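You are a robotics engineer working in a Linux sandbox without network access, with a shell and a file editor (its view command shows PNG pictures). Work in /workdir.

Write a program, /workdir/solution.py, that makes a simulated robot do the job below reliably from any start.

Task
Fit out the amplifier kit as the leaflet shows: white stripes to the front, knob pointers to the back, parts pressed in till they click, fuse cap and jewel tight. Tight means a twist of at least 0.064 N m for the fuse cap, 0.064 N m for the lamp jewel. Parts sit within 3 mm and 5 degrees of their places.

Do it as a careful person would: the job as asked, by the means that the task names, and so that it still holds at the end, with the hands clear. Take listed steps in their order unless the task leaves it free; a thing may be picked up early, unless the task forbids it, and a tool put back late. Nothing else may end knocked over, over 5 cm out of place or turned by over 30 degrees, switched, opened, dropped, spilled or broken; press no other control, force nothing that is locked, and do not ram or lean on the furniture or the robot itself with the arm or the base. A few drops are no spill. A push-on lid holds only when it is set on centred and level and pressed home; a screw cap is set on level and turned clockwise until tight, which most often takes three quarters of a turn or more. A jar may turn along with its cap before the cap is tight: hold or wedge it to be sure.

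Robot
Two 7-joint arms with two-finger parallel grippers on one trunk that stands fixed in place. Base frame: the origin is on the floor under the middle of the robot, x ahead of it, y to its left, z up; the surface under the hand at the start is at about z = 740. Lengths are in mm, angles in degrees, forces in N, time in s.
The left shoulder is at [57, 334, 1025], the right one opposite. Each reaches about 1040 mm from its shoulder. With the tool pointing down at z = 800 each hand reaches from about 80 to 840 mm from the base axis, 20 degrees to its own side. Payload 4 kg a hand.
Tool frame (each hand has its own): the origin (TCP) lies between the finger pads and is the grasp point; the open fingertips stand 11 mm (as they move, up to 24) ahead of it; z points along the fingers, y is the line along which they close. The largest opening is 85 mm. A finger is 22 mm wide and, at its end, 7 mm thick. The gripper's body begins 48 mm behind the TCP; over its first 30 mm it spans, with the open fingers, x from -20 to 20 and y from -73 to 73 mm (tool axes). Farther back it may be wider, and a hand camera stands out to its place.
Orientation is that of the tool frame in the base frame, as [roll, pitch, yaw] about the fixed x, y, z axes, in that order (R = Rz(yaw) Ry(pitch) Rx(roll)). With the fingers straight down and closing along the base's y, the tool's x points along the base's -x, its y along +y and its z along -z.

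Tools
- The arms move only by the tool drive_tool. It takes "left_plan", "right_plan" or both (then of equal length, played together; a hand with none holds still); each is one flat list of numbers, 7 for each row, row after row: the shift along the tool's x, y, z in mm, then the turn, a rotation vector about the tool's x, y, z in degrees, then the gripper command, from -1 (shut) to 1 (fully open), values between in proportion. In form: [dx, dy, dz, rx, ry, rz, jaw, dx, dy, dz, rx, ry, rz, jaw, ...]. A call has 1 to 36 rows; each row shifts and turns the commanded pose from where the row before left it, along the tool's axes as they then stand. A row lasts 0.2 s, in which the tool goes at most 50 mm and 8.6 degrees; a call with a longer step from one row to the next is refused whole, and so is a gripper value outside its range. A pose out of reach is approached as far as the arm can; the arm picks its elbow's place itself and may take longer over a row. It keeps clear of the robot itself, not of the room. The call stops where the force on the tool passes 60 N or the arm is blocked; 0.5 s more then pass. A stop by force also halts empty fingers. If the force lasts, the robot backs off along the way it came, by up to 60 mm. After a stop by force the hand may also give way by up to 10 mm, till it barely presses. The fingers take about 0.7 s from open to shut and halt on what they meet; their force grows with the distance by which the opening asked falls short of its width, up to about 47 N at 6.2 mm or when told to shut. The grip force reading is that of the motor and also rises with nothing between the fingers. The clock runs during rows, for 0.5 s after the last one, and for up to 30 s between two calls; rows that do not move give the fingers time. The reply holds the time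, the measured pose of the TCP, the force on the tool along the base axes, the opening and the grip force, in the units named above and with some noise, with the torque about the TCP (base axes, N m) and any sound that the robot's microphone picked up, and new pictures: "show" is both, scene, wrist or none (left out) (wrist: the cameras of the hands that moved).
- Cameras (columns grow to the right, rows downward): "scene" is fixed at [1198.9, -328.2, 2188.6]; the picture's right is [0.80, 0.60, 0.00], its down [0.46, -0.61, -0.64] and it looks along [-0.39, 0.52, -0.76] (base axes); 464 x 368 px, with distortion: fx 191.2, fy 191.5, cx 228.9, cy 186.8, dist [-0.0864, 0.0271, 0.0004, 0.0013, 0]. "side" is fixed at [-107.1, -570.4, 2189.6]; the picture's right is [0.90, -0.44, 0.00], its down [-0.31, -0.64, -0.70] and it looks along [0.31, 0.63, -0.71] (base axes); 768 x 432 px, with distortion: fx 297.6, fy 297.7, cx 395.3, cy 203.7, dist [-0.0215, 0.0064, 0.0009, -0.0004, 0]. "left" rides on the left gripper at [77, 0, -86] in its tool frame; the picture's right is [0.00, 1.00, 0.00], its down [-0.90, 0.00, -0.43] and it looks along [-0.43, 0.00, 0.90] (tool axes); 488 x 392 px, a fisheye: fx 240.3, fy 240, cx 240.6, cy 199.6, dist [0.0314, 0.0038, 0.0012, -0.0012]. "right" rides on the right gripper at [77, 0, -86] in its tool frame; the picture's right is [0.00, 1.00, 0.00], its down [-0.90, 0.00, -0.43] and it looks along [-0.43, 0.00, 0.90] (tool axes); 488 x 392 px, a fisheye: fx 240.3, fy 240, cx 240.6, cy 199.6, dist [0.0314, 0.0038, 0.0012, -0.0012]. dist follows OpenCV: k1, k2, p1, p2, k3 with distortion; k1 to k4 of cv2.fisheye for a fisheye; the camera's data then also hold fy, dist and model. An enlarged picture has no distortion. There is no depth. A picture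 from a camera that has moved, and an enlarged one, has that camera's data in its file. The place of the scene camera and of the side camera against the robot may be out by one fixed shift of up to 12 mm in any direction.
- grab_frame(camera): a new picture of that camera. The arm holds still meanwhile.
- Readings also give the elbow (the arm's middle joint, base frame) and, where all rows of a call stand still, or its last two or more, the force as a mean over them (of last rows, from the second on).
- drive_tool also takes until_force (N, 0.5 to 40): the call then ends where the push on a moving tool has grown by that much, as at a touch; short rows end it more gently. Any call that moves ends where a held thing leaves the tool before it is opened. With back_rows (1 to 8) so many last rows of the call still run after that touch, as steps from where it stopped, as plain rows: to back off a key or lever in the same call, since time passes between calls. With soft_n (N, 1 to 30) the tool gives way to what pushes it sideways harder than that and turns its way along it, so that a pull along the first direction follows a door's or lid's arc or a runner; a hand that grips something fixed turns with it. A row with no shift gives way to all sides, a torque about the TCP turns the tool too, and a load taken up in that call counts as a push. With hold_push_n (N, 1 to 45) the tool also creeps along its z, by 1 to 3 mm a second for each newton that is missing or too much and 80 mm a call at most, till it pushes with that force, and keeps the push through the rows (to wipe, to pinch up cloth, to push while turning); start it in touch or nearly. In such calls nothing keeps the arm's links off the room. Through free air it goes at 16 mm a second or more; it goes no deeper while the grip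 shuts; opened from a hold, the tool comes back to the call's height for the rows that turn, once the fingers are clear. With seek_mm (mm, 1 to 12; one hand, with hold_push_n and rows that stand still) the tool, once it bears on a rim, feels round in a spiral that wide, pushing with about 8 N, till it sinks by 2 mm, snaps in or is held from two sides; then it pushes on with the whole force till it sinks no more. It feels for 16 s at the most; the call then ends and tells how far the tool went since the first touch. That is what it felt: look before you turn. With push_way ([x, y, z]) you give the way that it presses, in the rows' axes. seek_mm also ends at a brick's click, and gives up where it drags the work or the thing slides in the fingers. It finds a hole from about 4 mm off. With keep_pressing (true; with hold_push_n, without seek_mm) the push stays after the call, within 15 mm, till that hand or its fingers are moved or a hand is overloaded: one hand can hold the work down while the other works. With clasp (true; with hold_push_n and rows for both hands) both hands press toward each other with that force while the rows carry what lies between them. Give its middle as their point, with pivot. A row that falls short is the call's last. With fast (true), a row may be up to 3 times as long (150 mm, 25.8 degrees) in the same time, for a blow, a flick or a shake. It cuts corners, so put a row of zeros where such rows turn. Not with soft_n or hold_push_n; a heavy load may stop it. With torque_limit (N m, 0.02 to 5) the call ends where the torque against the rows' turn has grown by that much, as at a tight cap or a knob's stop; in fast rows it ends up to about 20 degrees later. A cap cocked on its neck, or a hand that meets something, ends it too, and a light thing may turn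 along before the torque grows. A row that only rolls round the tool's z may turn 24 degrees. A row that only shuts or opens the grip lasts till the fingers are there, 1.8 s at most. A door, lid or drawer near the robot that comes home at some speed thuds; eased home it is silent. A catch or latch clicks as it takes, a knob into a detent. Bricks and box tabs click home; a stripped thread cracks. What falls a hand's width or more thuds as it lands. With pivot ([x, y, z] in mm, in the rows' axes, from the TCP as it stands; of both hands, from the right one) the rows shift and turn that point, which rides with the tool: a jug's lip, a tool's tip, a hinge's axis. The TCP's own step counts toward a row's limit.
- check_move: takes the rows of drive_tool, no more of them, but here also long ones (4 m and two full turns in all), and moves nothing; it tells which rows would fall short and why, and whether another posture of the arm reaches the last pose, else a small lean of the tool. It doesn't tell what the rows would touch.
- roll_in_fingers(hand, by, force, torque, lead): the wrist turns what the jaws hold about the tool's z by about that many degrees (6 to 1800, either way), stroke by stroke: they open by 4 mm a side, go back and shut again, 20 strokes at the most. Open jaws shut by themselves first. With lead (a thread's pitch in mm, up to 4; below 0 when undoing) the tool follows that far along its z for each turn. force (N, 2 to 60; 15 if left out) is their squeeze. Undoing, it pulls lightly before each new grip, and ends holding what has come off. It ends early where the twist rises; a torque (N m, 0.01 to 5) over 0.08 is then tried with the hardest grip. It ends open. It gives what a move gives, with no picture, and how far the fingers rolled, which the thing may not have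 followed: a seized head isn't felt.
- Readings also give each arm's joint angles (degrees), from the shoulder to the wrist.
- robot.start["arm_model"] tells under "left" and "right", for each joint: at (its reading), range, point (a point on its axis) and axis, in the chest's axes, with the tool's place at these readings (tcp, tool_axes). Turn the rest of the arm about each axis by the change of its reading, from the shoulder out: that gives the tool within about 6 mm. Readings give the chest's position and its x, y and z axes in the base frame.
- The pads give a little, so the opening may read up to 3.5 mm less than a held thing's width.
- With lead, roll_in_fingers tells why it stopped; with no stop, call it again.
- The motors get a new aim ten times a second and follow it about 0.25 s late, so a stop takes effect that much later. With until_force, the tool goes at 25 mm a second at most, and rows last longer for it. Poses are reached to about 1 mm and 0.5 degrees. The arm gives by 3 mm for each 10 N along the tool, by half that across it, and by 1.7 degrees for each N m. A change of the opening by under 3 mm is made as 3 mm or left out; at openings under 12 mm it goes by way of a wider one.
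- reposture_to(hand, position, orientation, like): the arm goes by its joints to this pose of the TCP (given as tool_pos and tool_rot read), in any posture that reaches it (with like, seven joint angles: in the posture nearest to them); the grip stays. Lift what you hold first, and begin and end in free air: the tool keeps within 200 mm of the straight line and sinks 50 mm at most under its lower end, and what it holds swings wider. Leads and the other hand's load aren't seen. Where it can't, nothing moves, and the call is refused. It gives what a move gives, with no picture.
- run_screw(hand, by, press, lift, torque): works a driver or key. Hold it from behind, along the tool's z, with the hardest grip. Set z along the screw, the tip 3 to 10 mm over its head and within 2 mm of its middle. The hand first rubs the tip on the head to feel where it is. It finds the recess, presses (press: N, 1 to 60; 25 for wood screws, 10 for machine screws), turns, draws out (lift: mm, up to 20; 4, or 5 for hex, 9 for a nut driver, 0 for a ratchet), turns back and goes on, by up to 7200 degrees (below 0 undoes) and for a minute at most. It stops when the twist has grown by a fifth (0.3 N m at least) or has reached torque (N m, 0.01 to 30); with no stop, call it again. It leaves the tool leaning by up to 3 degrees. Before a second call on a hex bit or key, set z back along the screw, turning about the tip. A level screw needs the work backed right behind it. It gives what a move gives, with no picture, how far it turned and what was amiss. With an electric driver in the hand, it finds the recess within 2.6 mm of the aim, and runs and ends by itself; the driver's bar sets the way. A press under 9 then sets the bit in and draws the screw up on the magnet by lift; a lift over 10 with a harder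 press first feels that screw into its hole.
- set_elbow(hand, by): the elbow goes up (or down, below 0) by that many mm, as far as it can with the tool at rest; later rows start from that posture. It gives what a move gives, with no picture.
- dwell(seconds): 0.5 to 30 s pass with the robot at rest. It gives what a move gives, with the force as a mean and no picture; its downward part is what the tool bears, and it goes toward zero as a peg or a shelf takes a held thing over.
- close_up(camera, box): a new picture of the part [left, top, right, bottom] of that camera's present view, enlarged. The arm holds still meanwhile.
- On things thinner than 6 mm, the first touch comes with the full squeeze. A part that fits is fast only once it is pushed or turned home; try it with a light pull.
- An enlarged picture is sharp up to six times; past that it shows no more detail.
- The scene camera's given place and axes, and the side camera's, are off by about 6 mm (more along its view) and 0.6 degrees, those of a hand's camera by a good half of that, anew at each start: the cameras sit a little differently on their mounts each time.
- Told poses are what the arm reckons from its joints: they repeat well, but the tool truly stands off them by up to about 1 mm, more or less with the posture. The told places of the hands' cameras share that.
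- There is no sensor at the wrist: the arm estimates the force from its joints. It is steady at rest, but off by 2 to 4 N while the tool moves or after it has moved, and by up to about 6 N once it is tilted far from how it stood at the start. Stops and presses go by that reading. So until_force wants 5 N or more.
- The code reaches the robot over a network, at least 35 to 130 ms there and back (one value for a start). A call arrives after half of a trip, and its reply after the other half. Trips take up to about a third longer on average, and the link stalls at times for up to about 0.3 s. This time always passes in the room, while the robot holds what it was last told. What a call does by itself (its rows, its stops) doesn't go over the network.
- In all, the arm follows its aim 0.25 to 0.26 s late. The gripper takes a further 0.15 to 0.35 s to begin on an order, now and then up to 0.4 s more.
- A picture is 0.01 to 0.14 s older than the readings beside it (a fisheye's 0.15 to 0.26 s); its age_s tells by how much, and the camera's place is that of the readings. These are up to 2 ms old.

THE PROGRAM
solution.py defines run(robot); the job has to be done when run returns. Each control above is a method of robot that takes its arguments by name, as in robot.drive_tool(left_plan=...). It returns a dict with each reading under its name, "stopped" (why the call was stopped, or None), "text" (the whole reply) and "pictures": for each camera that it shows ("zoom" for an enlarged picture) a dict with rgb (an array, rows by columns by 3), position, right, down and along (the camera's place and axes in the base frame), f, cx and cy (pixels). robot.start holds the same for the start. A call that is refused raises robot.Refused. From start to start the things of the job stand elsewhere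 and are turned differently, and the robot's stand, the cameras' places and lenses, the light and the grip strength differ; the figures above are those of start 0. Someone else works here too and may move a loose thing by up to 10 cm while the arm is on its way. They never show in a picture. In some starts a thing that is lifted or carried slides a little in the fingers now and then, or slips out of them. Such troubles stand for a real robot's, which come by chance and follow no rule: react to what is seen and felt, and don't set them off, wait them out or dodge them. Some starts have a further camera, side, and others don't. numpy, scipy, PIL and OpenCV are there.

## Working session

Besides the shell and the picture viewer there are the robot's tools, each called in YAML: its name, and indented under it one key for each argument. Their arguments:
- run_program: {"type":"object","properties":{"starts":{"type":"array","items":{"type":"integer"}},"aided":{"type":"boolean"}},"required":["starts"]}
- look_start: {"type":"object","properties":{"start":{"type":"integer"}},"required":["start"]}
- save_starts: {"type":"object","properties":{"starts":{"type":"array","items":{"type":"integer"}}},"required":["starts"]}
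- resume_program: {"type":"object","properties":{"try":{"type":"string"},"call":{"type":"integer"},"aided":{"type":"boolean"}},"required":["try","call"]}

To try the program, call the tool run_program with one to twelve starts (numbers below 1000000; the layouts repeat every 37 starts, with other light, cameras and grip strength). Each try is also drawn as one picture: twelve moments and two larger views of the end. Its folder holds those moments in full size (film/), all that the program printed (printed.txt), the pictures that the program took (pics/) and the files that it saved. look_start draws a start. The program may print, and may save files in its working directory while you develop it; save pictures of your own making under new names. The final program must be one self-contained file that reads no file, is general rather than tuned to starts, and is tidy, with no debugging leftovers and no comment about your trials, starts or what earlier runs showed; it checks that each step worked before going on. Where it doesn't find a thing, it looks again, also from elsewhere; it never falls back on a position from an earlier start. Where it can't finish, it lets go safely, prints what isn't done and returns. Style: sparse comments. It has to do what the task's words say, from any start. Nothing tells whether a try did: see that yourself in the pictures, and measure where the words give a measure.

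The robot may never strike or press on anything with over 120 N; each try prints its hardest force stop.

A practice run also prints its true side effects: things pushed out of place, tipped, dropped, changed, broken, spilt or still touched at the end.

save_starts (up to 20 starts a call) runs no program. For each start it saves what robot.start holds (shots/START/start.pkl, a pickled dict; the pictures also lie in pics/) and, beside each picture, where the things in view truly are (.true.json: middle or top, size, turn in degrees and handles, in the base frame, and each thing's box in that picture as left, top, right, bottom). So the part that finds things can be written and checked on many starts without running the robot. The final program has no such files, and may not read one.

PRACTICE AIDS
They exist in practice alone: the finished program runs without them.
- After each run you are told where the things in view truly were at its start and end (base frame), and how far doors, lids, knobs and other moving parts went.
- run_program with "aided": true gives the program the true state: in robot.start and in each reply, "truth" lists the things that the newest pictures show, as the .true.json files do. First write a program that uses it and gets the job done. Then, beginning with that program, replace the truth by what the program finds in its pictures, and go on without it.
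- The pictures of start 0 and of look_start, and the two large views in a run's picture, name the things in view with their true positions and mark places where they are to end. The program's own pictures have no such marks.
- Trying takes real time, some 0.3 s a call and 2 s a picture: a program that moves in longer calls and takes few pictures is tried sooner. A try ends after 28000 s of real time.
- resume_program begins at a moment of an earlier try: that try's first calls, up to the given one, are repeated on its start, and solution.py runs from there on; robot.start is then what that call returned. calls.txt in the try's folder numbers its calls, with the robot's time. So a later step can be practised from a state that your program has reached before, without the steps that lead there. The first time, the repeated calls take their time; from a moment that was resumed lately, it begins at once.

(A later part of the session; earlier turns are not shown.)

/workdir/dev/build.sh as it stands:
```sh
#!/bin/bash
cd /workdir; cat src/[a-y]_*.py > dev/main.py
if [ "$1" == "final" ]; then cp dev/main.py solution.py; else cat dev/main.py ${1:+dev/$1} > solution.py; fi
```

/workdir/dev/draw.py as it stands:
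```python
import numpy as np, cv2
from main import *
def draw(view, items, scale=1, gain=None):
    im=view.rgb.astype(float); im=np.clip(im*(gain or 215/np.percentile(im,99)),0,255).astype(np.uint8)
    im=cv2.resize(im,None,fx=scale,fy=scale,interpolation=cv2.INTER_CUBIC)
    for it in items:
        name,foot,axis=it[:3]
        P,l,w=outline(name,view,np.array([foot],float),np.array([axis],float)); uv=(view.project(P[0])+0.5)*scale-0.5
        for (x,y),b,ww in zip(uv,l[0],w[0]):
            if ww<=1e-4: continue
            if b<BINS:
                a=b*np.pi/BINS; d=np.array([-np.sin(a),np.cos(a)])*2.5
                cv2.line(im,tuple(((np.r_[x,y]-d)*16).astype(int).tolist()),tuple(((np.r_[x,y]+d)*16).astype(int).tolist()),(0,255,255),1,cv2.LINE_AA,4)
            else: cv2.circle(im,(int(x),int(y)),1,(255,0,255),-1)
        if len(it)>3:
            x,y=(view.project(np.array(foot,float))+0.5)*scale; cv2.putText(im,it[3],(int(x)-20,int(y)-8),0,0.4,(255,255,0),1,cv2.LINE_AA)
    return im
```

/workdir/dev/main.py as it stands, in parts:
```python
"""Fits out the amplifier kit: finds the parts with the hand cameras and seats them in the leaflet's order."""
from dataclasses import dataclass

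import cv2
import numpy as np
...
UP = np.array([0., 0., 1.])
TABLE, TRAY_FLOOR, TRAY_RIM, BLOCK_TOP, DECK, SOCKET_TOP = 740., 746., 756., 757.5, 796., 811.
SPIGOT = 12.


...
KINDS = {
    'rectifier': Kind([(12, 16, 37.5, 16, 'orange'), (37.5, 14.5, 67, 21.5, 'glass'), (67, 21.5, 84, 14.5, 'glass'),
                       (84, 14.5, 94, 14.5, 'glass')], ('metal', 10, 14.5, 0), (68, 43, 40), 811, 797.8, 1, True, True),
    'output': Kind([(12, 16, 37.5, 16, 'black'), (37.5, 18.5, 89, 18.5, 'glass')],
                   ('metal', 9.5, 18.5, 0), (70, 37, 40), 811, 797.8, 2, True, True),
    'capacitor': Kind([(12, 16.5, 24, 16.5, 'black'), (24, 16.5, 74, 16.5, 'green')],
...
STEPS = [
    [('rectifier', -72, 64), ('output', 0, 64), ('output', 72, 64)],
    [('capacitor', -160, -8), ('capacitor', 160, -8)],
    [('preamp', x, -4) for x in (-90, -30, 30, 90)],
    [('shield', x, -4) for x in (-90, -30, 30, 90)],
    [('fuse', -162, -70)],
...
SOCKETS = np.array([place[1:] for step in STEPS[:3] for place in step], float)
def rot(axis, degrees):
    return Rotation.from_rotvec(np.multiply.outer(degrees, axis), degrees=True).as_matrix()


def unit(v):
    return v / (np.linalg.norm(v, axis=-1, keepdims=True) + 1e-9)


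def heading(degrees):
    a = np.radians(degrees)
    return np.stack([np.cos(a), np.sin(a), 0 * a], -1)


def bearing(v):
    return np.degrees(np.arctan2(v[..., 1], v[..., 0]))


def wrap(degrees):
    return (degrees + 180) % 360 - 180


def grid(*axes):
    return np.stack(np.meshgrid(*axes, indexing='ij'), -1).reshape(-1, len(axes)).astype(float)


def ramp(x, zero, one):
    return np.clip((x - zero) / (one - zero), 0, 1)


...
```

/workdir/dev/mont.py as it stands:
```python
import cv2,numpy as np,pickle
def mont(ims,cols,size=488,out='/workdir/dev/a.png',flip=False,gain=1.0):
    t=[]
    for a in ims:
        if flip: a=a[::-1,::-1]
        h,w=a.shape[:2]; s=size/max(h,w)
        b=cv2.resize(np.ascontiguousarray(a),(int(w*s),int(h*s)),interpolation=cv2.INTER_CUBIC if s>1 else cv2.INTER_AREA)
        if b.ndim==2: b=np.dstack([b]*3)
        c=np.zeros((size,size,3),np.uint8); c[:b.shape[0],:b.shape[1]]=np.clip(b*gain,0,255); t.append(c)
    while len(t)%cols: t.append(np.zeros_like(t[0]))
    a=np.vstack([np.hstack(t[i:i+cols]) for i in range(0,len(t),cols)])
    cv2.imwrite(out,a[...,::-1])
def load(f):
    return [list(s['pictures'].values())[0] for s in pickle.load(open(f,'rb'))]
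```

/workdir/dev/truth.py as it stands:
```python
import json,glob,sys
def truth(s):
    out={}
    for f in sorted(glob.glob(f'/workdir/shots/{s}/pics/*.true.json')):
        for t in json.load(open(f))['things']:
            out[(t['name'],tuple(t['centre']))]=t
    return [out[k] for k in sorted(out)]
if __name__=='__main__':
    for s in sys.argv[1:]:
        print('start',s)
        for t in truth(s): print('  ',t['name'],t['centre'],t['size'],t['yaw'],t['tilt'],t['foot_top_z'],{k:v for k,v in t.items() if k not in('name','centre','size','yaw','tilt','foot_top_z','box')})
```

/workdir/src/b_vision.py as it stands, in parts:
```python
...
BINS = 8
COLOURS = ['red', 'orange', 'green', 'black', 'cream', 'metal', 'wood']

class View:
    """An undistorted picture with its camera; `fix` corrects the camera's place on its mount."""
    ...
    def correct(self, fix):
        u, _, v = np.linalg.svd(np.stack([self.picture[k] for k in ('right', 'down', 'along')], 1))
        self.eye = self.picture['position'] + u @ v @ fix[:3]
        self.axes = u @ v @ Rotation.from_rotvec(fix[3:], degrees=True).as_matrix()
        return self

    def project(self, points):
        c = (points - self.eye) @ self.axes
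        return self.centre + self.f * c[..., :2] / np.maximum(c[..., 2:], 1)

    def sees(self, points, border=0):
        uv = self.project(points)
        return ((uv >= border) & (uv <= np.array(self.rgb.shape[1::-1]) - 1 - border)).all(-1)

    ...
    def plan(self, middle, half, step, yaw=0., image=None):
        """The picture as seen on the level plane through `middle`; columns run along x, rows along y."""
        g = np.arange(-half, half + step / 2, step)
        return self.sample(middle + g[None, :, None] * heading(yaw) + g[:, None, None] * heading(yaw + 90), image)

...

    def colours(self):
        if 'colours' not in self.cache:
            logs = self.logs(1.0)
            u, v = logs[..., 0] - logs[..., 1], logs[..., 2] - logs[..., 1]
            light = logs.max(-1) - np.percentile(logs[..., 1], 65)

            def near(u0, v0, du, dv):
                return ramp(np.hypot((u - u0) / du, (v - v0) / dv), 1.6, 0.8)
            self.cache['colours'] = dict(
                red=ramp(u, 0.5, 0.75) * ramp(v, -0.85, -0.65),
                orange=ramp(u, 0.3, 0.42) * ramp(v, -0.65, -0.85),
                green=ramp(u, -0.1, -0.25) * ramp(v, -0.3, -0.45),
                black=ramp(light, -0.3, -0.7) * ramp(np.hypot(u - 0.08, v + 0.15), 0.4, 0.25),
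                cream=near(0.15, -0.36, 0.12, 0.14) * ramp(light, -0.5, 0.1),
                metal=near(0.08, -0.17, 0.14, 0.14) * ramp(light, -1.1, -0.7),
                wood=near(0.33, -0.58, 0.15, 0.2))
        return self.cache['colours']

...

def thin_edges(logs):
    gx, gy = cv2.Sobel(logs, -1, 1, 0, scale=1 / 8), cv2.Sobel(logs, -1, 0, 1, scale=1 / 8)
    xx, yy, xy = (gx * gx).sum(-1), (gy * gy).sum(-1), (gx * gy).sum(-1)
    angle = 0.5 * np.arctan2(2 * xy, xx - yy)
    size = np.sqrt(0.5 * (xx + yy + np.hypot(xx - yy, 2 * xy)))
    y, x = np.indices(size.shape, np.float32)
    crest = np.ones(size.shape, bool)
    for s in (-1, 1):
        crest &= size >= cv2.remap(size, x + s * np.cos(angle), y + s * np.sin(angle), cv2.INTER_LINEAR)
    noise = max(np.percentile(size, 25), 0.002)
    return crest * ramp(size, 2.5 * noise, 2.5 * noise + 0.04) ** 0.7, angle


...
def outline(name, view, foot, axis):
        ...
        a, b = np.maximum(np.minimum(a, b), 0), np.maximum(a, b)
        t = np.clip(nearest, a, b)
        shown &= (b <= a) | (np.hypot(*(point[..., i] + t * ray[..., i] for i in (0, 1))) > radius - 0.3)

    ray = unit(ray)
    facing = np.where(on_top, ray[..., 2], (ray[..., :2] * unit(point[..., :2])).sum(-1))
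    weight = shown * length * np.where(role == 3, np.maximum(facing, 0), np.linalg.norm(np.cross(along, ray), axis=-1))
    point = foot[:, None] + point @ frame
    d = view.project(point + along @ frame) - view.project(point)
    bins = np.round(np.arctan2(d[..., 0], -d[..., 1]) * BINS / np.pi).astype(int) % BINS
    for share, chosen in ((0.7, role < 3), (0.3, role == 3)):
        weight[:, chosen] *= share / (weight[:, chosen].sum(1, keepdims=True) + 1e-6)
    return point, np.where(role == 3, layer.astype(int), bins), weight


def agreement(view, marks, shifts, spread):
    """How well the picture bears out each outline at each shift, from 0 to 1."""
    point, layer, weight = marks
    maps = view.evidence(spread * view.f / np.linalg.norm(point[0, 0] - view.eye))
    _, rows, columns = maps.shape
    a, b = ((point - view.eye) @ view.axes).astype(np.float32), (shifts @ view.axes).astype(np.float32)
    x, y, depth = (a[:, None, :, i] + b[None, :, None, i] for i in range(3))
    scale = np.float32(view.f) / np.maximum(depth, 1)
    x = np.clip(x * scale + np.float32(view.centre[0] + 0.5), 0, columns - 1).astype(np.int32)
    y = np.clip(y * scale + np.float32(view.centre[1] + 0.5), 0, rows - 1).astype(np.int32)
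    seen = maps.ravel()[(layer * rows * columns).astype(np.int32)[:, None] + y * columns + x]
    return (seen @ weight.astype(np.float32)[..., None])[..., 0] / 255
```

View /workdir/dev/a.png

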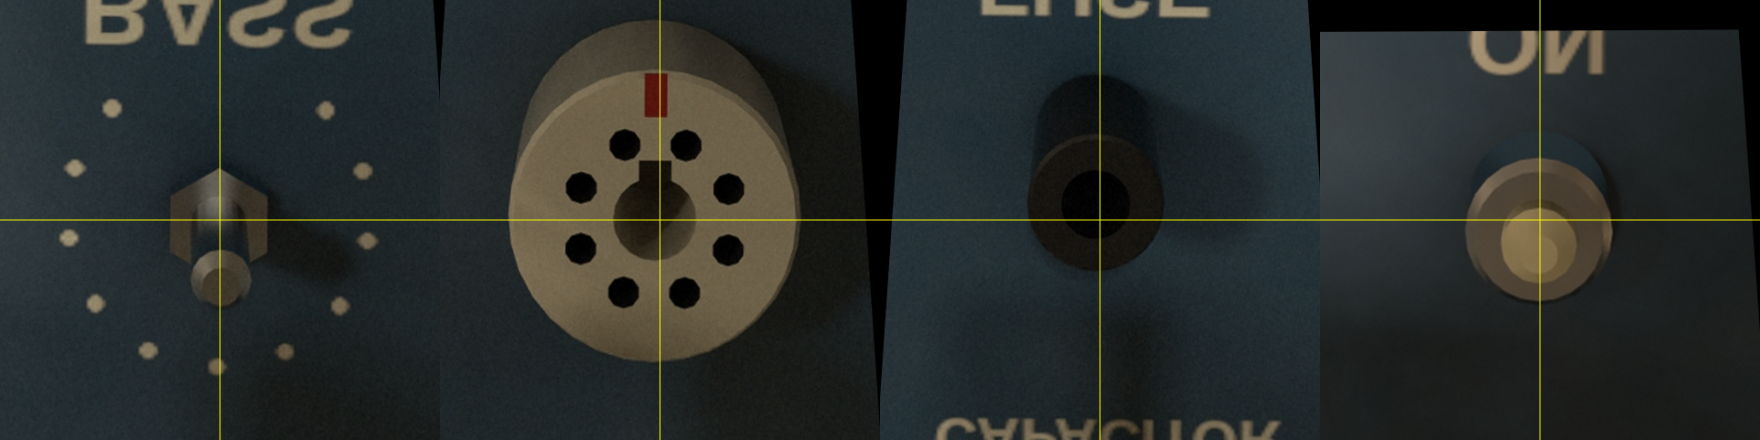

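```bash
cd /workdir && python - <<'E'
import re
s=open('src/b_vision.py').read()
s=s.replace("COLOURS = ['red', 'orange', 'green', 'black', 'cream', 'metal', 'wood']","COLOURS = ['red', 'orange', 'green', 'black', 'cream', 'metal', 'wood', 'blue', 'mat']")
a=s.index("    def colours(self):"); b=s.index("def thin_edges")
s=s[:a]+'''    @cached_property
    def colours(self):
        logs = self.logs(1.0)
        u, v = logs[..., 0] - logs[..., 1], logs[..., 2] - logs[..., 1]
        light = logs.max(-1) - np.percentile(logs[..., 1], 65)

        def near(u0, v0, du, dv):
            return ramp(np.hypot((u - u0) / du, (v - v0) / dv), 1.6, 0.8)
        maps = dict(red=ramp(u, 0.5, 0.75) * ramp(v, -0.85, -0.65),
                    orange=ramp(u, 0.3, 0.42) * ramp(v, -0.65, -0.85),
                    green=ramp(u, -0.1, -0.25) * ramp(v, -0.3, -0.45),
                    black=ramp(light, -0.3, -0.7) * ramp(np.hypot(u - 0.08, v + 0.15), 0.4, 0.25),
                    cream=near(0.15, -0.36, 0.12, 0.14) * ramp(light, -0.5, 0.1),
                    metal=near(0.08, -0.17, 0.14, 0.14) * ramp(light, -1.1, -0.7),
                    wood=near(0.33, -0.58, 0.15, 0.2),
                    blue=ramp(v - u, -0.1, 0.1),
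                    mat=near(0, -0.23, 0.12, 0.14))
        return (1 + 254 * np.array([maps[c] for c in COLOURS])).astype(np.uint8)

    @cached_property
    def edges(self):
        strength, angle = thin_edges(self.logs(1.1))
        return [(1 + 254 * strength * ramp(np.cos(2 * angle - 2 * np.pi * b / BINS), 0.45, 0.87)).astype(np.uint8)
                for b in range(BINS)]

    def evidence(self, spread):
        """Maps of edges by direction, widened to about `spread` pixels, then of colours; 0 only on the border."""
        spread = max(1, round(spread))
        if spread not in self.cache:
            disc = cv2.getStructuringElement(cv2.MORPH_ELLIPSE, (2 * spread + 1,) * 2)
            maps = [cv2.GaussianBlur(cv2.dilate(edge, disc), (0, 0), 0.3 + 0.45 * spread) for edge in self.edges]
            maps = np.concatenate([maps, self.colours])
            maps[:, [0, -1]] = maps[:, :, [0, -1]] = 0
            self.cache[spread] = maps
        return self.cache[spread]

    def edge_maps(self, point, along):
        d = self.project(point + along) - self.project(point)
        return np.round(np.arctan2(d[..., 0], -d[..., 1]) * BINS / np.pi).astype(int) % BINS


'''+s[b:]
s=s.replace('''    d = view.project(point + along @ frame) - view.project(point)
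    bins = np.round(np.arctan2(d[..., 0], -d[..., 1]) * BINS / np.pi).astype(int) % BINS
''','')
s=s.replace("np.where(role == 3, layer.astype(int), bins), weight","np.where(role == 3, layer.astype(int), view.edge_maps(point, along @ frame)), weight")
a=s.index("def agreement")
s=s[:a]+'''def border(half, height, layer, weight, centre=(0, 0), count=8):
    """Marks along a level rectangle, as rows of (x, y, height, direction, map, weight); map -1 is an edge."""
    layer = BINS + COLOURS.index(layer) if layer else -1
    rows = []
    for t, s in grid((np.arange(count) + 0.5) * 2 / count - 1, (-1, 1)):
        rows += [(t * half[0], s * half[1], 0), (s * half[0], t * half[1], 90)]
    return [(centre[0] + x, centre[1] + y, height, a, layer, weight / len(rows)) for x, y, a in rows]


PATTERNS = {name: np.array(rows).T for name, rows in dict(
    chassis=border((200, 100), DECK, None, 0.3) + border((190, 92), DECK, 'blue', 0.2)
    + border((110, 34), DECK, 'blue', 0.1, count=3)
    + [mark for x in (-160, 160) for mark in border((25, 12), 858, 'black', 0.1, (x, 70), 2)]
    + [mark for x, y in SOCKETS for mark in border((9, 9), SOCKET_TOP, 'cream', 0.2 / 9, (x, y), 1)],
    block=border((BLOCK, BLOCK), BLOCK_TOP, None, 0.5) + border((BLOCK - 6, BLOCK - 6), BLOCK_TOP, 'wood', 0.25)
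    + border((BLOCK + 12, BLOCK + 12), TABLE, 'mat', 0.25),
    tray=border((TRAY, TRAY), TRAY_RIM, None, 0.3) + border((TRAY - RIM, TRAY - RIM), TRAY_RIM, None, 0.2)
    + border((TRAY - 6, TRAY - 6), TRAY_RIM, 'wood', 0.25) + border((TRAY + 12, TRAY + 12), TABLE, 'mat', 0.25),
).items()}


def pattern(name, view, origin, axis):
    """As `outline`, for the chassis and the boards; `axis` is their x."""
    x, y, z, angle, layer, weight = PATTERNS[name]
    frame = np.stack([axis, np.cross(UP, axis), np.broadcast_to(UP, axis.shape)], 1)
    point = origin[:, None] + np.stack([x, y, z], -1) @ frame
    layer = np.where(layer < 0, view.edge_maps(point, heading(angle) @ frame), layer.astype(int))
    return point, layer, np.broadcast_to(weight, layer.shape)


def agreement(name, views, foot, axis, shifts, spread):
    """How well the pictures bear out the thing at each pose and shift, from 0 to 1."""
    total, seen = np.zeros((2, len(foot), len(shifts)), np.float32)
    for view in views:
        if name in KINDS:
            near = view.sees(foot + axis * KINDS[name].length / 2, -20)
        else:
            near = view.sees(foot + UP * TABLE, -150)
        if not near.any():
            continue
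        point, layer, weight = (outline if name in KINDS else pattern)(name, view, foot[near], axis[near])
        a, b = ((point - view.eye) @ view.axes).astype(np.float32), (shifts @ view.axes).astype(np.float32)
        maps = view.evidence(spread * view.f / max(a[..., 2].mean(), 60))
        _, rows, columns = maps.shape
        x, y, depth = (a[:, None, :, i] + b[None, :, None, i] for i in range(3))
        scale = np.float32(view.f) / np.maximum(depth, 1)
        x = np.clip(x * scale + np.float32(view.centre[0] + 0.5), 0, columns - 1).astype(np.int32)
        y = np.clip(y * scale + np.float32(view.centre[1] + 0.5), 0, rows - 1).astype(np.int32)
        found = maps.ravel()[(layer * rows * columns).astype(np.int32)[:, None] + y * columns + x]
        weight = weight.astype(np.float32)[..., None]
        total[near] += (found @ weight)[..., 0] / 255
        seen[near] += ((found > 0) @ weight)[..., 0]
    return total / np.maximum(seen, 1)
'''
open('src/b_vision.py','w').write(s)
s=open('src/a_base.py').read()
s=s.replace("from dataclasses import dataclass\n","from dataclasses import dataclass\nfrom functools import cached_property\n")
s=s.replace("SPIGOT = 12.\n","BLOCK, PITCH, TRAY, RIM, SPIGOT = 100., 66., 93., 5., 12.\n")
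open('src/a_base.py','w').write(s)
E
cat > src/c_find.py <<'E'


# ---------------------------------------------------------------- finding things

@dataclass
class Frame:
    """Where the chassis or a board stands; its origin is at height 0."""
    origin: np.ndarray
    yaw: float

    def at(self, x, y, z):
        return self.origin + rot(UP, self.yaw) @ (x, y, z)

    def covers(self, points, half):
        return (abs((points - self.origin) @ rot(UP, self.yaw))[..., :2] < half).all(-1)


def best_of(name, views, foot, axis, shifts, spread):
    """For each pose, its best score and the foot that gave it."""
    scores = np.concatenate([agreement(name, views, foot[i:i + 250], axis[i:i + 250], shifts, spread)
                             for i in range(0, len(foot), 250)])
    return scores.max(1), foot + shifts[scores.argmax(1)]


def refine(name, views, foot, axis, steps, turn=0., pitch=0., rise=0.):
    """Coarse-to-fine search round a pose; `turn` and `pitch` are degrees, `rise` mm, for each mm of step."""
    half = KINDS[name].length / 2 if name in KINDS else 0
    level = unit(np.cross(axis, UP)) if abs(axis[2]) < 0.9 else heading(0.)
    score = 0
    for step in steps:
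        around, five = step * np.arange(-3, 4), step * np.arange(-2, 3)
        turns = grid(five * turn if turn else [0], five * pitch if pitch else [0])
        axes = rot(unit(np.cross(level, axis)), turns[:, 0]) @ rot(level, turns[:, 1]) @ axis
        feet = foot + half * (axis - axes)
        scores, feet = best_of(name, views, feet, axes, grid(around, around, five * rise if rise else [0]), step)
        k = scores.argmax()
        score, foot, axis = scores[k], feet[k], axes[k]
    return score, foot, axis


def find_frames(name, views, period, count=1):
    """The likeliest places of the chassis or a board, as (score, frame)."""
    poses = grid(np.arange(380, 830, 80), np.arange(-560, 561, 80), [0], np.arange(0, period, 5))
    around = np.arange(-36, 40, 8)
    scores, feet = best_of(name, views, poses[:, :3], heading(poses[:, 3]), grid(around, around, [0]), 6)
    found = []
    for _ in range(count):
        k = scores.argmax()
        score, foot, axis = refine(name, views, feet[k], heading(poses[k, 3]), (3, 1.5, 0.6), turn=0.5)
        found.append((score, Frame(foot, bearing(axis))))
        scores[np.linalg.norm(feet - foot, axis=1) < 150] = 0
    return found


FINE = 0.25


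def dots(angles, radius, size, inner, outer):
    g = np.arange(-outer, outer + FINE / 2, FINE)
    x, y = np.meshgrid(g, g)
    distance = np.min([np.hypot(x - a, y - b) for a, b, _ in radius * heading(angles)], 0)
    mask = (np.hypot(x, y) > inner) & (np.hypot(x, y) < outer) & ~((abs(x) < 3) & (y < 0) & (y > -7.5))
    return ramp(distance, size + 0.4, size - 0.4).astype(np.float32), mask.astype(np.float32)


PIN_HOLES, DIAL = dots(np.arange(22.5, 360, 45), 8.73, 1.7, 6, 11.5), dots(np.arange(-45, 226, 27), 16.4, 1.1, 14, 19)
LANDMARKS = [(x, y, SOCKET_TOP) for x, y in SOCKETS] + [(x, y, DECK) for _, x, y in STEPS[-1]]


def sightings(view, chassis, reach):
    """The sockets and dials that the picture shows within `reach` of their places, as (landmark, point)."""
    found = []
    for landmark in LANDMARKS:
        (template, mask), sign = (PIN_HOLES, -1) if landmark[2] == SOCKET_TOP else (DIAL, 1)
        middle = chassis.at(*landmark)
        if not view.sees(middle + 16 * heading(np.arange(0., 360, 45))).all():
            continue
        patch = view.plan(middle, len(template) // 2 * FINE + reach, FINE, chassis.yaw)[..., 0].astype(np.float32)
        match = np.nan_to_num(sign * cv2.matchTemplate(patch, template, cv2.TM_CCOEFF_NORMED, mask=mask), posinf=0)
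        j, i = np.unravel_index(match.argmax(), match.shape)
        if 0.62 < match[j, i] <= 1 and min(i, j) > 0 and max(i, j) < len(match) - 1:
            x, y = ((k + 0.5 * (a - c) / (a - 2 * b + c - 1e-9)) * FINE - reach
                    for k, (a, b, c) in ((i, match[j, i - 1:i + 2]), (j, match[j - 1:j + 2, i])))
            found.append((landmark, chassis.at(landmark[0] + x, landmark[1] + y, landmark[2])))
    return found


def adjust(views, chassis, fixes, reach, free=True):
    """Fits the chassis, and if `free` the mounts of both cameras, to the landmarks; views are (hand, view)."""
    seen = [(hand, view, [(mark, view.project(point)) for mark, point in sightings(view, chassis, reach)])
            for hand, view in views]
    seen = [(hand, view, *map(np.array, zip(*marks))) for hand, view, marks in seen if marks]
    count = sum(len(marks) for _, _, marks, _ in seen)
    if count < 3:
        return chassis, fixes, count

    def misses(x):
        mounts = x[3:].reshape(2, 6) if free else fixes
        out = [x[3:] * np.tile([0.05, 0.05, 0.05, 0.4, 0.4, 0.4], 2 * free)]
        for hand, view, marks, pixels in seen:
            points = np.r_[x[:2], 0] + marks @ rot(UP, x[2]).T
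            size = np.linalg.norm(points - view.correct(mounts[hand]).eye, axis=1, keepdims=True) / view.f
            out.append(((view.project(points) - pixels) * size).ravel())
        return np.concatenate(out)
    x = least_squares(misses, np.r_[chassis.origin[:2], chassis.yaw, fixes.ravel()[:12 * free]],
                      loss='cauchy', f_scale=reach / 10).x
    fixes = x[3:].reshape(2, 6) if free else fixes
    for hand, view in views:
        view.correct(fixes[hand])
    return Frame(np.r_[x[:2], 0], x[2]), fixes, count
E
dev/build.sh; cd dev; cat > t2.py <<'E'
from mont import *
from main import *
from truth import truth
import time
np.set_printoptions(precision=2,suppress=True,linewidth=150)
ims=[]
for s in range(12):
    S=pickle.load(open(f'../runs/006_start{s}/saves.pkl','rb'))
    V=[(int(S[i]['hand']=='right'),View(S[i]['pictures']['zoom'])) for i in (2,6,10,14,4,8,13,11)]
    vs=[v for _,v in V]; t=time.time()
    sc,ch=find_frames('chassis',vs,360)[0]; t1=time.time()
    c=[t for t in truth(s) if 'chassis' in t['name']][0]
    fx=np.zeros((2,6)); c2=ch
    for reach in (10,4): c2,fx,n=adjust(V,c2,fx,reach)
    t2=time.time()
    B=find_frames('block',vs,90,2); T=find_frames('tray',vs,90,2)
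    print(s,round(sc,2),ch.origin[:2]-c['centre'][:2],round(wrap(ch.yaw-c['yaw']),1),c2.origin[:2]-c['centre'][:2],n,[(round(float(a),2),f.origin[:2].round().tolist(),round(float(f.yaw),1)) for a,f in B+T],round(t1-t,1),round(t2-t1,1),round(time.time()-t2,1))
    if s in (3,9):
        for v,f,z,h in ((vs[3],B[0][1],BLOCK_TOP,BLOCK),(vs[7],T[0][1],TRAY_RIM,TRAY)):
            o=v.plan(f.at(0,0,z),110,0.5,f.yaw).copy(); k=int((110-h)*2); cv2.rectangle(o,(k,k),(440-k,440-k),(0,255,255),1); ims.append(o)
mont(ims,4,441,gain=1.4)
E
python t2.py
```

```text
0 0.69 [ 1.9 -2.3] -0.3 [2.21 0.27] 26 [(0.71, [648.0, 347.0], 4.3), (0.61, [652.0, -303.0], 0.4), (0.57, [645.0, -299.0], 0.7), (0.47, [641.0, 359.0], 4.1)] 6.1 0.4 1.9
1 0.72 [-1.6  1.9] 0.4 [ 1.42 -0.62] 26 [(0.73, [662.0, 415.0], 0.0), (0.6, [661.0, -258.0], -0.1), (0.58, [655.0, -255.0], -0.1), (0.46, [651.0, 407.0], 0.0)] 5.1 0.4 1.9
2 0.72 [0.9 6.6] 0.2 [0.73 2.63] 27 [(0.63, [686.0, -313.0], 0.7), (0.71, [647.0, 360.0], 2.5), (0.57, [688.0, -310.0], 1.3), (0.49, [639.0, 371.0], 2.3)] 6.5 0.4 2.8
3 0.68 [-3.   2.5] 0.5 [-1.32  0.65] 24 [(0.73, [609.0, 216.0], 0.0), (0.67, [610.0, -458.0], 0.0), (0.58, [602.0, -454.0], 0.1), (0.48, [601.0, 208.0], -0.1)] 5.0 0.4 1.7
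4 0.59 [-3.7 -7.3] -0.1 [ 3.97 -1.71] 21 [(0.77, [614.0, 263.0], -0.3), (0.64, [602.0, -410.0], -0.4), (0.55, [602.0, -402.0], -0.3), (0.45, [655.0, 254.0], 0.0)] 6.1 0.4 2.1
5 0.72 [-1.4 -4.1] 0.2 [-0.72 -1.5 ] 21 [(0.74, [600.0, 320.0], 83.4), (0.62, [646.0, -361.0], 89.5), (0.59, [639.0, -362.0], -0.6), (0.48, [588.0, 314.0], 83.1)] 5.9 0.3 2.5
6 0.62 [0.7 1.1] -0.5 [2.07 0.02] 24 [(0.74, [612.0, 215.0], 0.0), (0.65, [607.0, -458.0], 86.9), (0.56, [601.0, -454.0], 87.2), (0.47, [605.0, 206.0], -0.3)] 6.2 0.4 2.1
7 0.66 [ 6.6 -0.3] -0.2 [ 0.01 -2.16] 27 [(0.67, [706.0, -466.0], -2.2), (0.71, [710.0, 213.0], 0.0), (0.59, [700.0, -462.0], -1.8), (0.49, [699.0, 223.0], 1.5)] 5.0 0.4 1.8
8 0.71 [6.  1.6] -0.1 [2.18 1.29] 17 [(0.75, [662.0, 316.0], 0.0), (0.63, [665.0, -355.0], 0.3), (0.59, [658.0, -357.0], 0.6), (0.45, [795.0, 307.0], 0.0)] 4.8 0.4 1.9
9 0.69 [2.3 2. ] -0.7 [2.08 2.4 ] 26 [(0.75, [661.0, 259.0], 1.5), (0.64, [650.0, -390.0], 2.2), (0.59, [643.0, -389.0], 1.8), (0.49, [649.0, 247.0], 1.5)] 6.0 0.3 1.9
10 0.68 [-1.3  0.5] 0.6 [-1.96  0.67] 25 [(0.65, [705.0, -286.0], 10.0), (0.69, [706.0, 364.0], 82.2), (0.56, [700.0, -283.0], 12.5), (0.49, [693.0, 354.0], 82.8)] 5.4 0.4 1.6
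11 0.71 [ 1.3 -6.1] -0.2 [-1.08 -4.53] 17 [(0.66, [692.0, -334.0], 0.7), (0.67, [658.0, 314.0], 1.5), (0.58, [694.0, -335.0], 0.7), (0.48, [646.0, 327.0], 0.9)] 6.2 0.3 2.3
```

View /workdir/dev/a.png

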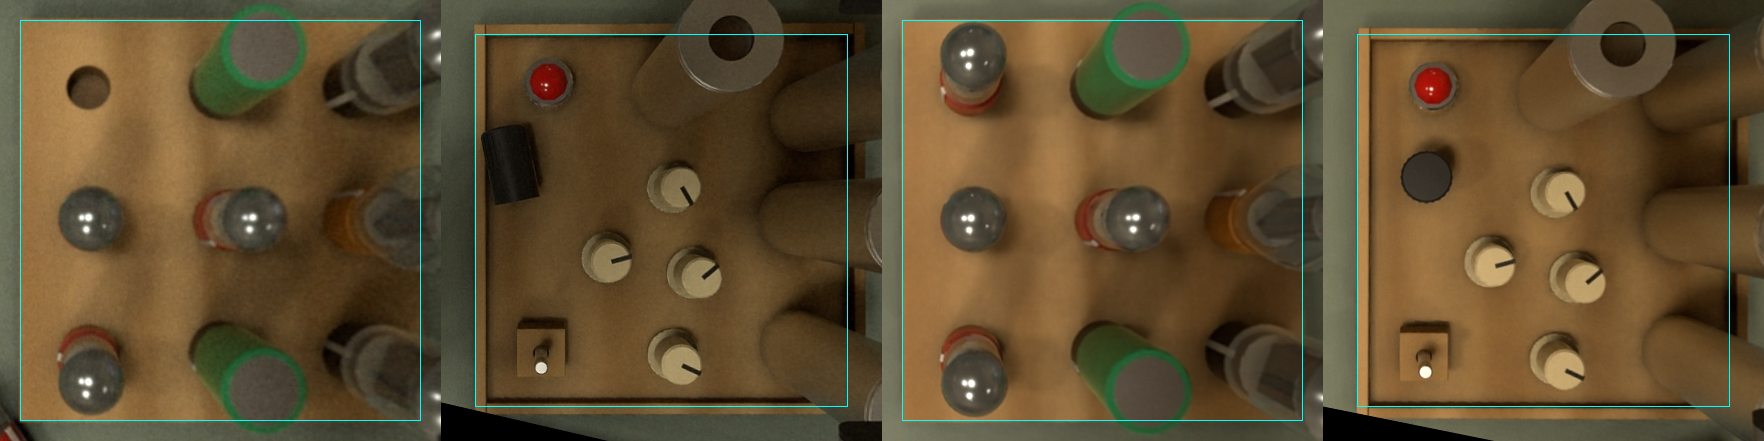

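```bash
cd /workdir/dev; cat > t3.py <<'E'
from mont import *
import main
from main import *
from truth import truth
np.set_printoptions(precision=2,suppress=True,linewidth=150)
for s,c,y in ((0,(652,-303),0.4),(1,(661,-258),0),(3,(610,-458),0),(9,(650,-390),2.2),(5,(646,-361),-0.5)):
    S=pickle.load(open(f'../runs/006_start{s}/saves.pkl','rb'))
    V=[(int(S[i]['hand']=='right'),View(S[i]['pictures']['zoom'])) for i in (2,6,10,14,4,8,13,11)]
    vs=[v for _,v in V]
    t=[t for t in truth(s) if 'chassis' in t['name']][0]; c2=Frame(np.array(t['centre'][:2]+[0.]),t['yaw']); fx=np.zeros((2,6))
    for reach in (10,4): c2,fx,n=adjust(V,c2,fx,reach)
    out=[]
    for z in (750,754,758,762,766):
        for h in (96,97,98,99,100):
            for w in (4,5,6):
                main.PATTERNS['x']=np.array(border((h,h),z,None,0.5,count=16)+border((h-w,h-w),z,None,0.5,count=16)).T
                sc,f,a=refine('x',vs[4:],np.array(c+(0.,)),heading(y),(1.5,0.5),turn=0.5); out.append((round(float(sc),3),z,h,w))
    print(s,sorted(out)[::-1][:5])
E
python t3.py; python - <<'E'
from mont import *
S=pickle.load(open('../runs/009_start30/saves.pkl','rb'))
print(len(S),[ (i,s.get('tag')) for i,s in enumerate(S)][26:])
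mont([list(S[i]['pictures'].values())[0]['rgb'] for i in range(27,len(S))],4,400,gain=1.4)
E
```

```text
0 [(0.626, 750, 100, 6), (0.568, 750, 100, 5), (0.55, 754, 99, 6), (0.544, 750, 97, 6), (0.527, 750, 99, 5)]
1 [(0.661, 750, 100, 6), (0.603, 750, 100, 5), (0.585, 750, 97, 6), (0.575, 758, 97, 6), (0.561, 754, 99, 6)]
3 [(0.685, 750, 100, 6), (0.621, 750, 100, 5), (0.602, 754, 99, 6), (0.573, 750, 97, 6), (0.572, 750, 98, 6)]
9 [(0.66, 750, 100, 6), (0.597, 750, 100, 5), (0.591, 754, 99, 6), (0.57, 750, 97, 6), (0.546, 754, 96, 6)]
5 [(0.68, 750, 100, 6), (0.588, 750, 100, 5), (0.576, 750, 97, 6), (0.56, 750, 99, 5), (0.555, 750, 99, 6)]
27 [(26, 'jewel side')]Traceback (most recent call last):
  File "<stdin>", line 4, in <module>
  File "/workdir/dev/mont.py", line 11, in mont
    a=np.vstack([np.hstack(t[i:i+cols]) for i in range(0,len(t),cols)])
    return _nx.concatenate(arrs, 0, dtype=dtype, casting=casting)
           ~~~~~~~~~~~~~~~^^^^^^^^^^^^^^^^^^^^^^^^^^^^^^^^^^^^^^^
ValueError: need at least one array to concatenate
```

View /workdir/dev/a.png

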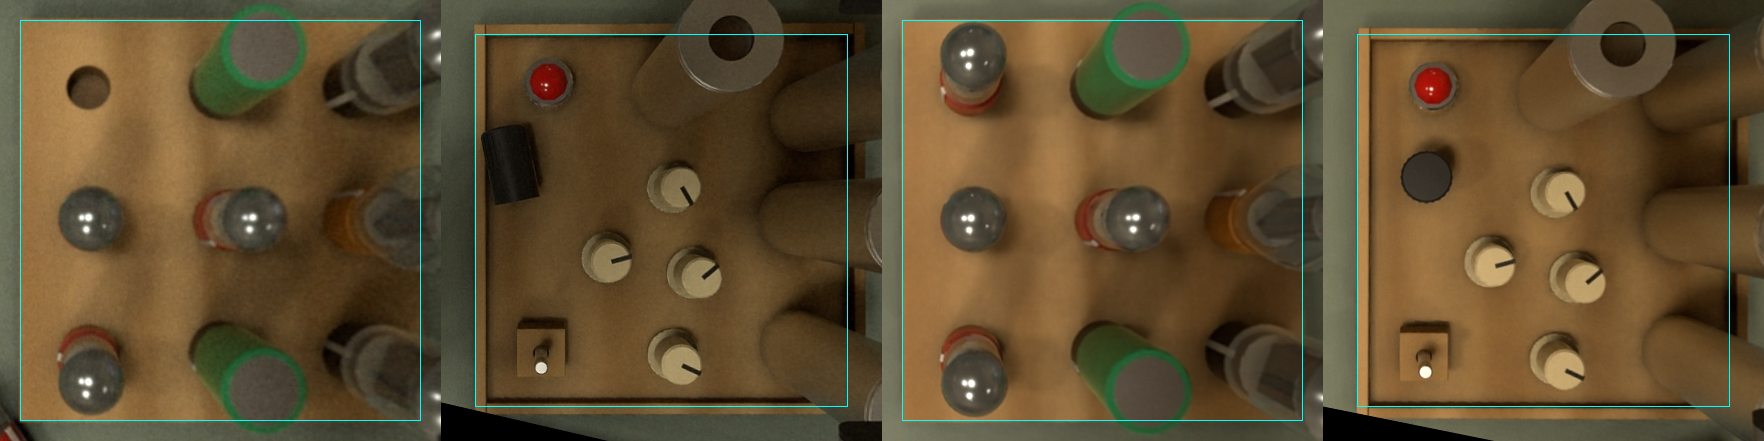

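```bash
cd /workdir && python - <<'E'
s=open('src/a_base.py').read()
s=s.replace("740., 746., 756., 757.5","740., 746., 750., 757.5").replace("BLOCK, PITCH, TRAY, RIM, SPIGOT = 100., 66., 93., 5., 12.","BOARD, PITCH, RIM, SPIGOT = 100., 66., 6., 12.")
open('src/a_base.py','w').write(s)
s=open('src/b_vision.py').read()
a=s.index("PATTERNS = {"); b=s.index("def pattern(")
s=s[:a]+'''PATTERNS = {name: np.array(rows).T for name, rows in dict(
    chassis=border((200, 100), DECK, None, 0.3, count=6) + border((190, 92), DECK, 'blue', 0.2, count=4)
    + border((110, 34), DECK, 'blue', 0.1, count=2)
    + [mark for x in (-160, 160) for mark in border((25, 12), 858, 'black', 0.1, (x, 70), 1)]
    + [mark for x, y in SOCKETS for mark in border((12, 12), SOCKET_TOP, 'cream', 0.2 / 9, (x, y), 1)[:2]],
    block=border(BOARD, BLOCK_TOP, None, 0.5) + border(BOARD - 6, BLOCK_TOP, 'wood', 0.25, count=5)
    + border(BOARD + 12, TABLE, 'mat', 0.25, count=5),
    tray=border(BOARD, TRAY_RIM, None, 0.25) + border(BOARD - RIM, TRAY_RIM, None, 0.25)
    + border(BOARD - 6, TRAY_RIM, 'wood', 0.25, count=5) + border(BOARD + 12, TABLE, 'mat', 0.25, count=5),
).items()}


'''+s[b:]
s=s.replace("    rows = []\n    for t, s in grid((np.arange(count)","    half, rows = np.broadcast_to(half, 2), []\n    for t, s in grid((np.arange(count)")
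open('src/b_vision.py','w').write(s)
s=open('src/c_find.py').read()
s=s.replace("np.arange(380, 830, 80), np.arange(-560, 561, 80), [0], np.arange(0, period, 5))","np.arange(400, 801, 80), np.arange(-width, width + 1, 80), [0], np.arange(0, period, 6))").replace("def find_frames(name, views, period, count=1):","def find_frames(name, views, width, period, count=1):")
s=s.replace('''FINE = 0.25
''','''def find_boards(views):
    """The valve block and the tray, told apart by the tray's rim, with the lower of their scores."""
    blocks = find_frames('block', views, 560, 90, 2)
    trays = [refine('tray', views, frame.origin, heading(frame.yaw), (2, 1, 0.5), turn=0.5) for _, frame in blocks]
    k = int(np.argmax([tray[0] - block[0] for tray, block in zip(trays, blocks)]))
    return min(blocks[1 - k][0], trays[k][0]), blocks[1 - k][1], Frame(trays[k][1], bearing(trays[k][2]))


FINE = 0.25
''')
s+='''

@dataclass(eq=False)
class Part:
    name: str
    foot: np.ndarray            # middle of its lower end
    axis: np.ndarray
    mark: np.ndarray = None     # the way its stripe faces; for a knob, away from its pointer
    home: bool = False
    score: float = 0.

    @property
    def kind(self):
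        return KINDS[self.name]

    @property
    def upright(self):
        return self.axis[2] > 0.9

    @property
    def middle(self):
        return self.foot + self.axis * self.kind.length / 2

    def overlaps(self, other):
        a, b = (p.foot + np.outer(np.linspace(0.2, 0.8, 5) * p.kind.length, p.axis) for p in (self, other))
        return np.linalg.norm(a[:, None] - b, axis=-1).min() < 0.8 * (self.kind.radius + other.kind.radius)


class Bench:
    """What is known of the things on the table."""

    def __init__(self):
        self.chassis = self.block = self.tray = None
        self.parts = []

    @property
    def holes(self):
        return np.array([self.block.at(x, y, BLOCK_TOP - SPIGOT) for x, y in PITCH * grid((-1, 0, 1), (-1, 0, 1))])

    def level(self, points):
        return np.select([self.chassis.covers(points, (200, 100)), self.block.covers(points, BOARD),
                          self.tray.covers(points, BOARD)], [DECK, BLOCK_TOP, TRAY_FLOOR], TABLE)

    def tiles(self, level, middle, half):
        spots = middle * (1, 1, 0) + grid(*(np.arange(-h, h + 1, 32) for h in np.broadcast_to(half, 2)), [level])
        corners = spots[:, None] + grid((-16, 16), (-16, 16), [0])
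        return spots[(self.level(corners) == level).any(1)]

    def guesses(self, name, views, level, middle, half, lying, count=5):
        """The best matches for a part that stands or lies at that level."""
        kind, spots = KINDS[name], self.tiles(level, middle, half)
        if not len(spots):
            return []
        axes = heading(np.arange(0., 360, 20)) if lying else UP[None]
        axis, foot = np.tile(axes, (len(spots), 1)), np.repeat(spots, len(axes), 0)
        if lying:
            foot = foot + UP * kind.radius - axis * kind.length / 2
        step = 4 if lying and name != 'fuse' else 2
        around = np.arange(step / 2 - 16, 16, step)
        scores, feet = best_of(name, views, foot, axis, grid(around, around, [0]), 0.6 * step)
        middles = feet + axis * kind.length / 2
        scores[self.level(middles) != level] = 0
        found = []
        while len(found) < count and scores.max() > 0.2:
            k = scores.argmax()
            score, foot, way = refine(name, views, feet[k], axis[k], (1.5, 0.6), turn=3.5 * lying)
            found.append(Part(name, foot, way, score=score))
            scores[(np.linalg.norm(middles - middles[k], axis=1) < 20) & (axis @ axis[k] > -0.5)] = 0
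        return found

    def in_holes(self, name, views):
        fits = [refine(name, views, hole, UP, (1, 0.5)) for hole in self.holes]
        return [Part(name, foot, UP, score=score) for score, foot, _ in fits]

    def missing(self):
        return [name for name, kind in KINDS.items() if sum(p.name == name for p in self.parts) < kind.count]

    def admit(self, guesses, least):
        for part in sorted(guesses, key=lambda p: -p.score):
            if part.score >= least and part.name in self.missing() and not any(map(part.overlaps, self.parts)):
                self.parts.append(part)

    def take_stock(self, views):
        """Looks for the missing parts where they belong, then everywhere."""
        guesses = []
        for name in self.missing():
            guesses += (self.in_holes(name, views) if KINDS[name].plug
                        else self.guesses(name, views, TRAY_FLOOR, self.tray.origin, 128, False, 6))
        self.admit(guesses, 0.55)
        for name in self.missing():
            for lying in (False, True):
                for level in (TABLE, TRAY_FLOOR, BLOCK_TOP):
                    guesses += self.guesses(name, views, level, np.array([600, 0, 0]), (288, 640), lying)
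        self.admit(guesses, 0.3)
        return guesses
'''
open('src/c_find.py','w').write(s)
E
dev/build.sh; cd dev; cat > tr.py <<'E'
import numpy as np
from scipy.spatial.transform import Rotation
NM={'rectifier valve':'rectifier','output valve':'output','plug-in capacitor':'capacitor','preamp valve':'preamp','valve shield':'shield','mains fuse':'fuse','control knob':'knob','fuse cap':'cap','lamp jewel':'jewel'}
def match(part,T):
    c=[(np.linalg.norm(np.array(t['centre'])-part.middle),i) for i,t in enumerate(T) if NM.get(t['name'])==part.name]
    if not c: return None,None
    d,i=min(c); return d,T[i]
E
cat > t2.py <<'E'
from mont import *
from main import *
from draw import draw
from truth import truth
from tr import *
import time,sys
np.set_printoptions(precision=2,suppress=True,linewidth=150)
ims=[]
for s in map(int,sys.argv[1:]):
    S=pickle.load(open(f'../runs/006_start{s}/saves.pkl','rb'))
    V=[(int(S[i]['hand']=='right'),View(S[i]['pictures']['zoom'])) for i in (2,6,10,14,4,8,13,11)]
    vs=[v for _,v in V]; t=time.time(); T=truth(s)
    c=[t for t in T if 'chassis' in t['name']][0]; c2=Frame(np.array(c['centre'][:2]+[0.]),c['yaw']); fx=np.zeros((2,6))
    for reach in (10,4): c2,fx,n=adjust(V,c2,fx,reach)
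    b=Bench(); b.chassis=c2; sc,b.block,b.tray=find_boards(vs); t1=time.time()
    G=b.take_stock(vs)
    print(s,round(float(sc),2),b.block.origin[1]>0,round(time.time()-t1),'s',b.missing(),' '.join(f"{p.name[:4]}{'' if p.upright else '_L'}:{p.score:.2f}"+(f'({d:.0f})' if (d:=match(p,T)[0]) and d>6 else '') for p in b.parts))
    print('    rest',' '.join(f"{p.name[:4]}{'' if p.upright else '_L'}:{p.score:.2f}{'*' if any(map(p.overlaps,b.parts)) else ''}" for p in sorted([g for g in G if g not in b.parts],key=lambda p:-p.score)[:10]))
    ims+=[draw(vs[k],[(p.name,p.foot,p.axis,p.name[:4]) for p in b.parts]) for k in (1,4)]
mont(ims[:8],4,450)
E
python t2.py 0 3 4 7 1 2 5 6 8 9 10 11
```

```text
0 0.69 True 20 s [] shie:0.74 jewe:0.73 shie:0.72 knob:0.70(42) knob:0.68(45) shie:0.65 knob:0.65 cap:0.64 prea:0.62 prea:0.61 shie:0.60 knob:0.60 rect:0.59 capa:0.70 outp:0.68(422) outp:0.61(489) fuse_L:0.60 prea_L:0.57(889) prea_L:0.57(913) capa:0.53
    rest outp:0.61 fuse_L:0.59 fuse_L:0.59 fuse_L:0.59* outp_L:0.58* fuse_L:0.57 prea:0.55 outp_L:0.54 prea_L:0.54* outp:0.54*
3 0.74 True 19 s [] shie:0.77 shie:0.77 knob:0.77(61) knob:0.76(86) shie:0.76 shie:0.74 knob:0.73(43) jewe:0.73 knob:0.72 rect:0.64 prea:0.64 prea:0.62 prea:0.59 capa:0.58 cap:0.56 outp:0.63(491) fuse_L:0.59(836) prea_L:0.57 outp_L:0.55(310) capa:0.55
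    rest fuse_L:0.59 fuse_L:0.59 fuse_L:0.59 fuse_L:0.59* fuse_L:0.58 fuse_L:0.58 prea:0.56* fuse_L:0.55 outp:0.55* outp_L:0.53*
4 0.62 True 25 s [] prea:0.77 rect:0.69 prea:0.67 prea:0.66 capa:0.62 capa:0.56 shie_L:0.70 jewe:0.68 outp_L:0.64 fuse_L:0.63(801) outp:0.60(287) cap_L:0.58 prea_L:0.58(276) knob:0.57(59) knob:0.57(8) knob:0.56(89) knob:0.53(47) shie:0.53(628) shie_L:0.52(697) shie:0.51(8)
    rest prea:0.69* jewe_L:0.66 shie_L:0.61* jewe_L:0.60* fuse_L:0.59* fuse_L:0.59 jewe_L:0.59 fuse_L:0.58 jewe_L:0.58 fuse_L:0.57
7 0.7 True 20 s [] jewe:0.74 knob:0.74(46) knob:0.74(47) cap:0.71 capa:0.69 knob:0.68 shie:0.67 knob:0.67 shie:0.64 prea:0.62 rect:0.62 capa:0.60 prea:0.59 shie_L:0.73 prea_L:0.64 outp_L:0.63(104) prea_L:0.62 shie_L:0.62(572) outp_L:0.56(292) fuse_L:0.51
    rest shie:0.67* shie:0.64* shie_L:0.60* shie_L:0.59* shie_L:0.58* outp:0.58* prea_L:0.57 prea_L:0.56 outp:0.55* prea_L:0.55
1 0.7 True 17 s [] shie:0.82 jewe:0.75 knob:0.74(60) cap:0.71 shie:0.71 knob:0.70(44) knob:0.70 shie:0.67 knob:0.67(86) shie:0.66 prea:0.65 capa:0.65 rect:0.63 prea:0.62 prea:0.60 capa:0.58 outp:0.62(270) outp:0.62(407) fuse_L:0.60(288) prea_L:0.60(947)
    rest outp:0.61 outp:0.61 fuse_L:0.59* prea_L:0.59 prea_L:0.59* prea_L:0.58 outp_L:0.58 outp_L:0.57 prea:0.56 outp_L:0.56
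2 0.7 True 17 s [] shie:0.77 shie:0.77 knob:0.75(45) jewe:0.74 shie:0.72 knob:0.72(42) cap:0.70 prea:0.67 knob:0.67 knob:0.66 prea:0.65 rect:0.64 capa:0.62 prea:0.60 shie:0.59 prea:0.58 capa_L:0.75 outp:0.69(414) outp:0.63(323) fuse_L:0.61
    rest capa_L:0.64* outp:0.63 outp_L:0.60* outp:0.60* fuse_L:0.60* fuse_L:0.60* fuse_L:0.59 fuse_L:0.58 outp_L:0.56 outp_L:0.55*
5 0.63 True 21 s [] prea:0.67 prea:0.63 prea:0.63 rect:0.63 capa:0.60 prea:0.59 capa:0.58 jewe:0.71 fuse_L:0.69 outp:0.65(416) outp:0.63(470) knob:0.60(46) knob:0.59(47) knob:0.58(6) knob:0.58(6) cap_L:0.57 shie:0.56(6) shie:0.56(6) shie_L:0.53(373) shie:0.53(6)
    rest fuse_L:0.68* fuse_L:0.66 jewe_L:0.66 fuse_L:0.66 fuse_L:0.65 fuse_L:0.65 fuse_L:0.65 outp:0.65* fuse_L:0.61 fuse_L:0.60
6 0.73 True 16 s [] shie:0.78 shie:0.78 shie:0.76 knob:0.75(59) shie:0.74 knob:0.73(86) jewe:0.73 knob:0.73 knob:0.72(44) cap:0.68 rect:0.60 prea:0.60 capa:0.59 prea:0.59 prea:0.56 capa:0.55 fuse_L:0.64(237) outp:0.64(415) outp:0.62(461) prea_L:0.53
    rest fuse_L:0.64* fuse_L:0.61 fuse_L:0.61 outp_L:0.61* outp:0.60 fuse_L:0.60 outp:0.58* outp_L:0.56 outp:0.55* outp_L:0.54*
8 0.73 True 14 s [] knob:0.69(58) jewe:0.67 knob:0.66(84) knob:0.66 prea:0.65 knob:0.64(42) shie:0.64 shie:0.64 shie:0.63 prea:0.63 capa:0.62 shie:0.62 capa:0.62 rect:0.60 cap:0.60 prea_L:0.64 outp:0.64(269) outp_L:0.63(442) fuse_L:0.61(363) prea_L:0.59(902)
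    rest outp:0.62* fuse_L:0.60* fuse_L:0.60 outp:0.60* outp:0.59* fuse_L:0.58 fuse_L:0.58 outp_L:0.56* prea_L:0.56* outp_L:0.54*
9 0.72 True 11 s [] shie:0.75 knob:0.74(42) prea:0.73 knob:0.73(42) jewe:0.72 shie:0.71 shie:0.71 knob:0.71 knob:0.68 rect:0.67 shie:0.66 capa:0.64 cap:0.63 prea:0.63 prea:0.62 capa:0.60 prea:0.59 outp:0.64(326) fuse_L:0.56 outp_L:0.55(434)
    rest outp:0.60* outp_L:0.58* outp_L:0.57* fuse_L:0.56* outp_L:0.56* outp_L:0.54* fuse_L:0.54 fuse_L:0.53 outp:0.52* outp:0.52
10 0.67 True 14 s [] shie:0.76 knob:0.71 knob:0.71(61) knob:0.70(41) jewe:0.70 shie:0.69 shie:0.68 knob:0.68(85) cap:0.66 prea:0.65 capa:0.64 capa:0.62 prea:0.61 prea:0.59 prea:0.59 rect:0.58 outp:0.65(258) fuse_L:0.57(41) outp:0.57(194) shie_L:0.56(347)
    rest shie:0.76* shie:0.70* shie:0.69* outp_L:0.60* outp_L:0.59* fuse_L:0.56* fuse_L:0.55 fuse_L:0.54 outp_L:0.54 fuse_L:0.54
11 0.68 True 14 s [] shie:0.78 shie:0.75 jewe:0.73 knob:0.73(48) knob:0.69(49) cap:0.69 knob:0.68 knob:0.65 prea:0.65 rect:0.64 shie:0.63 capa:0.62 capa:0.61 prea:0.60 prea:0.56 prea:0.55 shie_L:0.70(215) outp_L:0.62(450) fuse_L:0.51 outp:0.49
    rest shie:0.77* shie:0.76* shie_L:0.65 shie_L:0.62 shie:0.62* shie_L:0.62* outp_L:0.59* outp_L:0.59* outp_L:0.58* shie:0.57
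```

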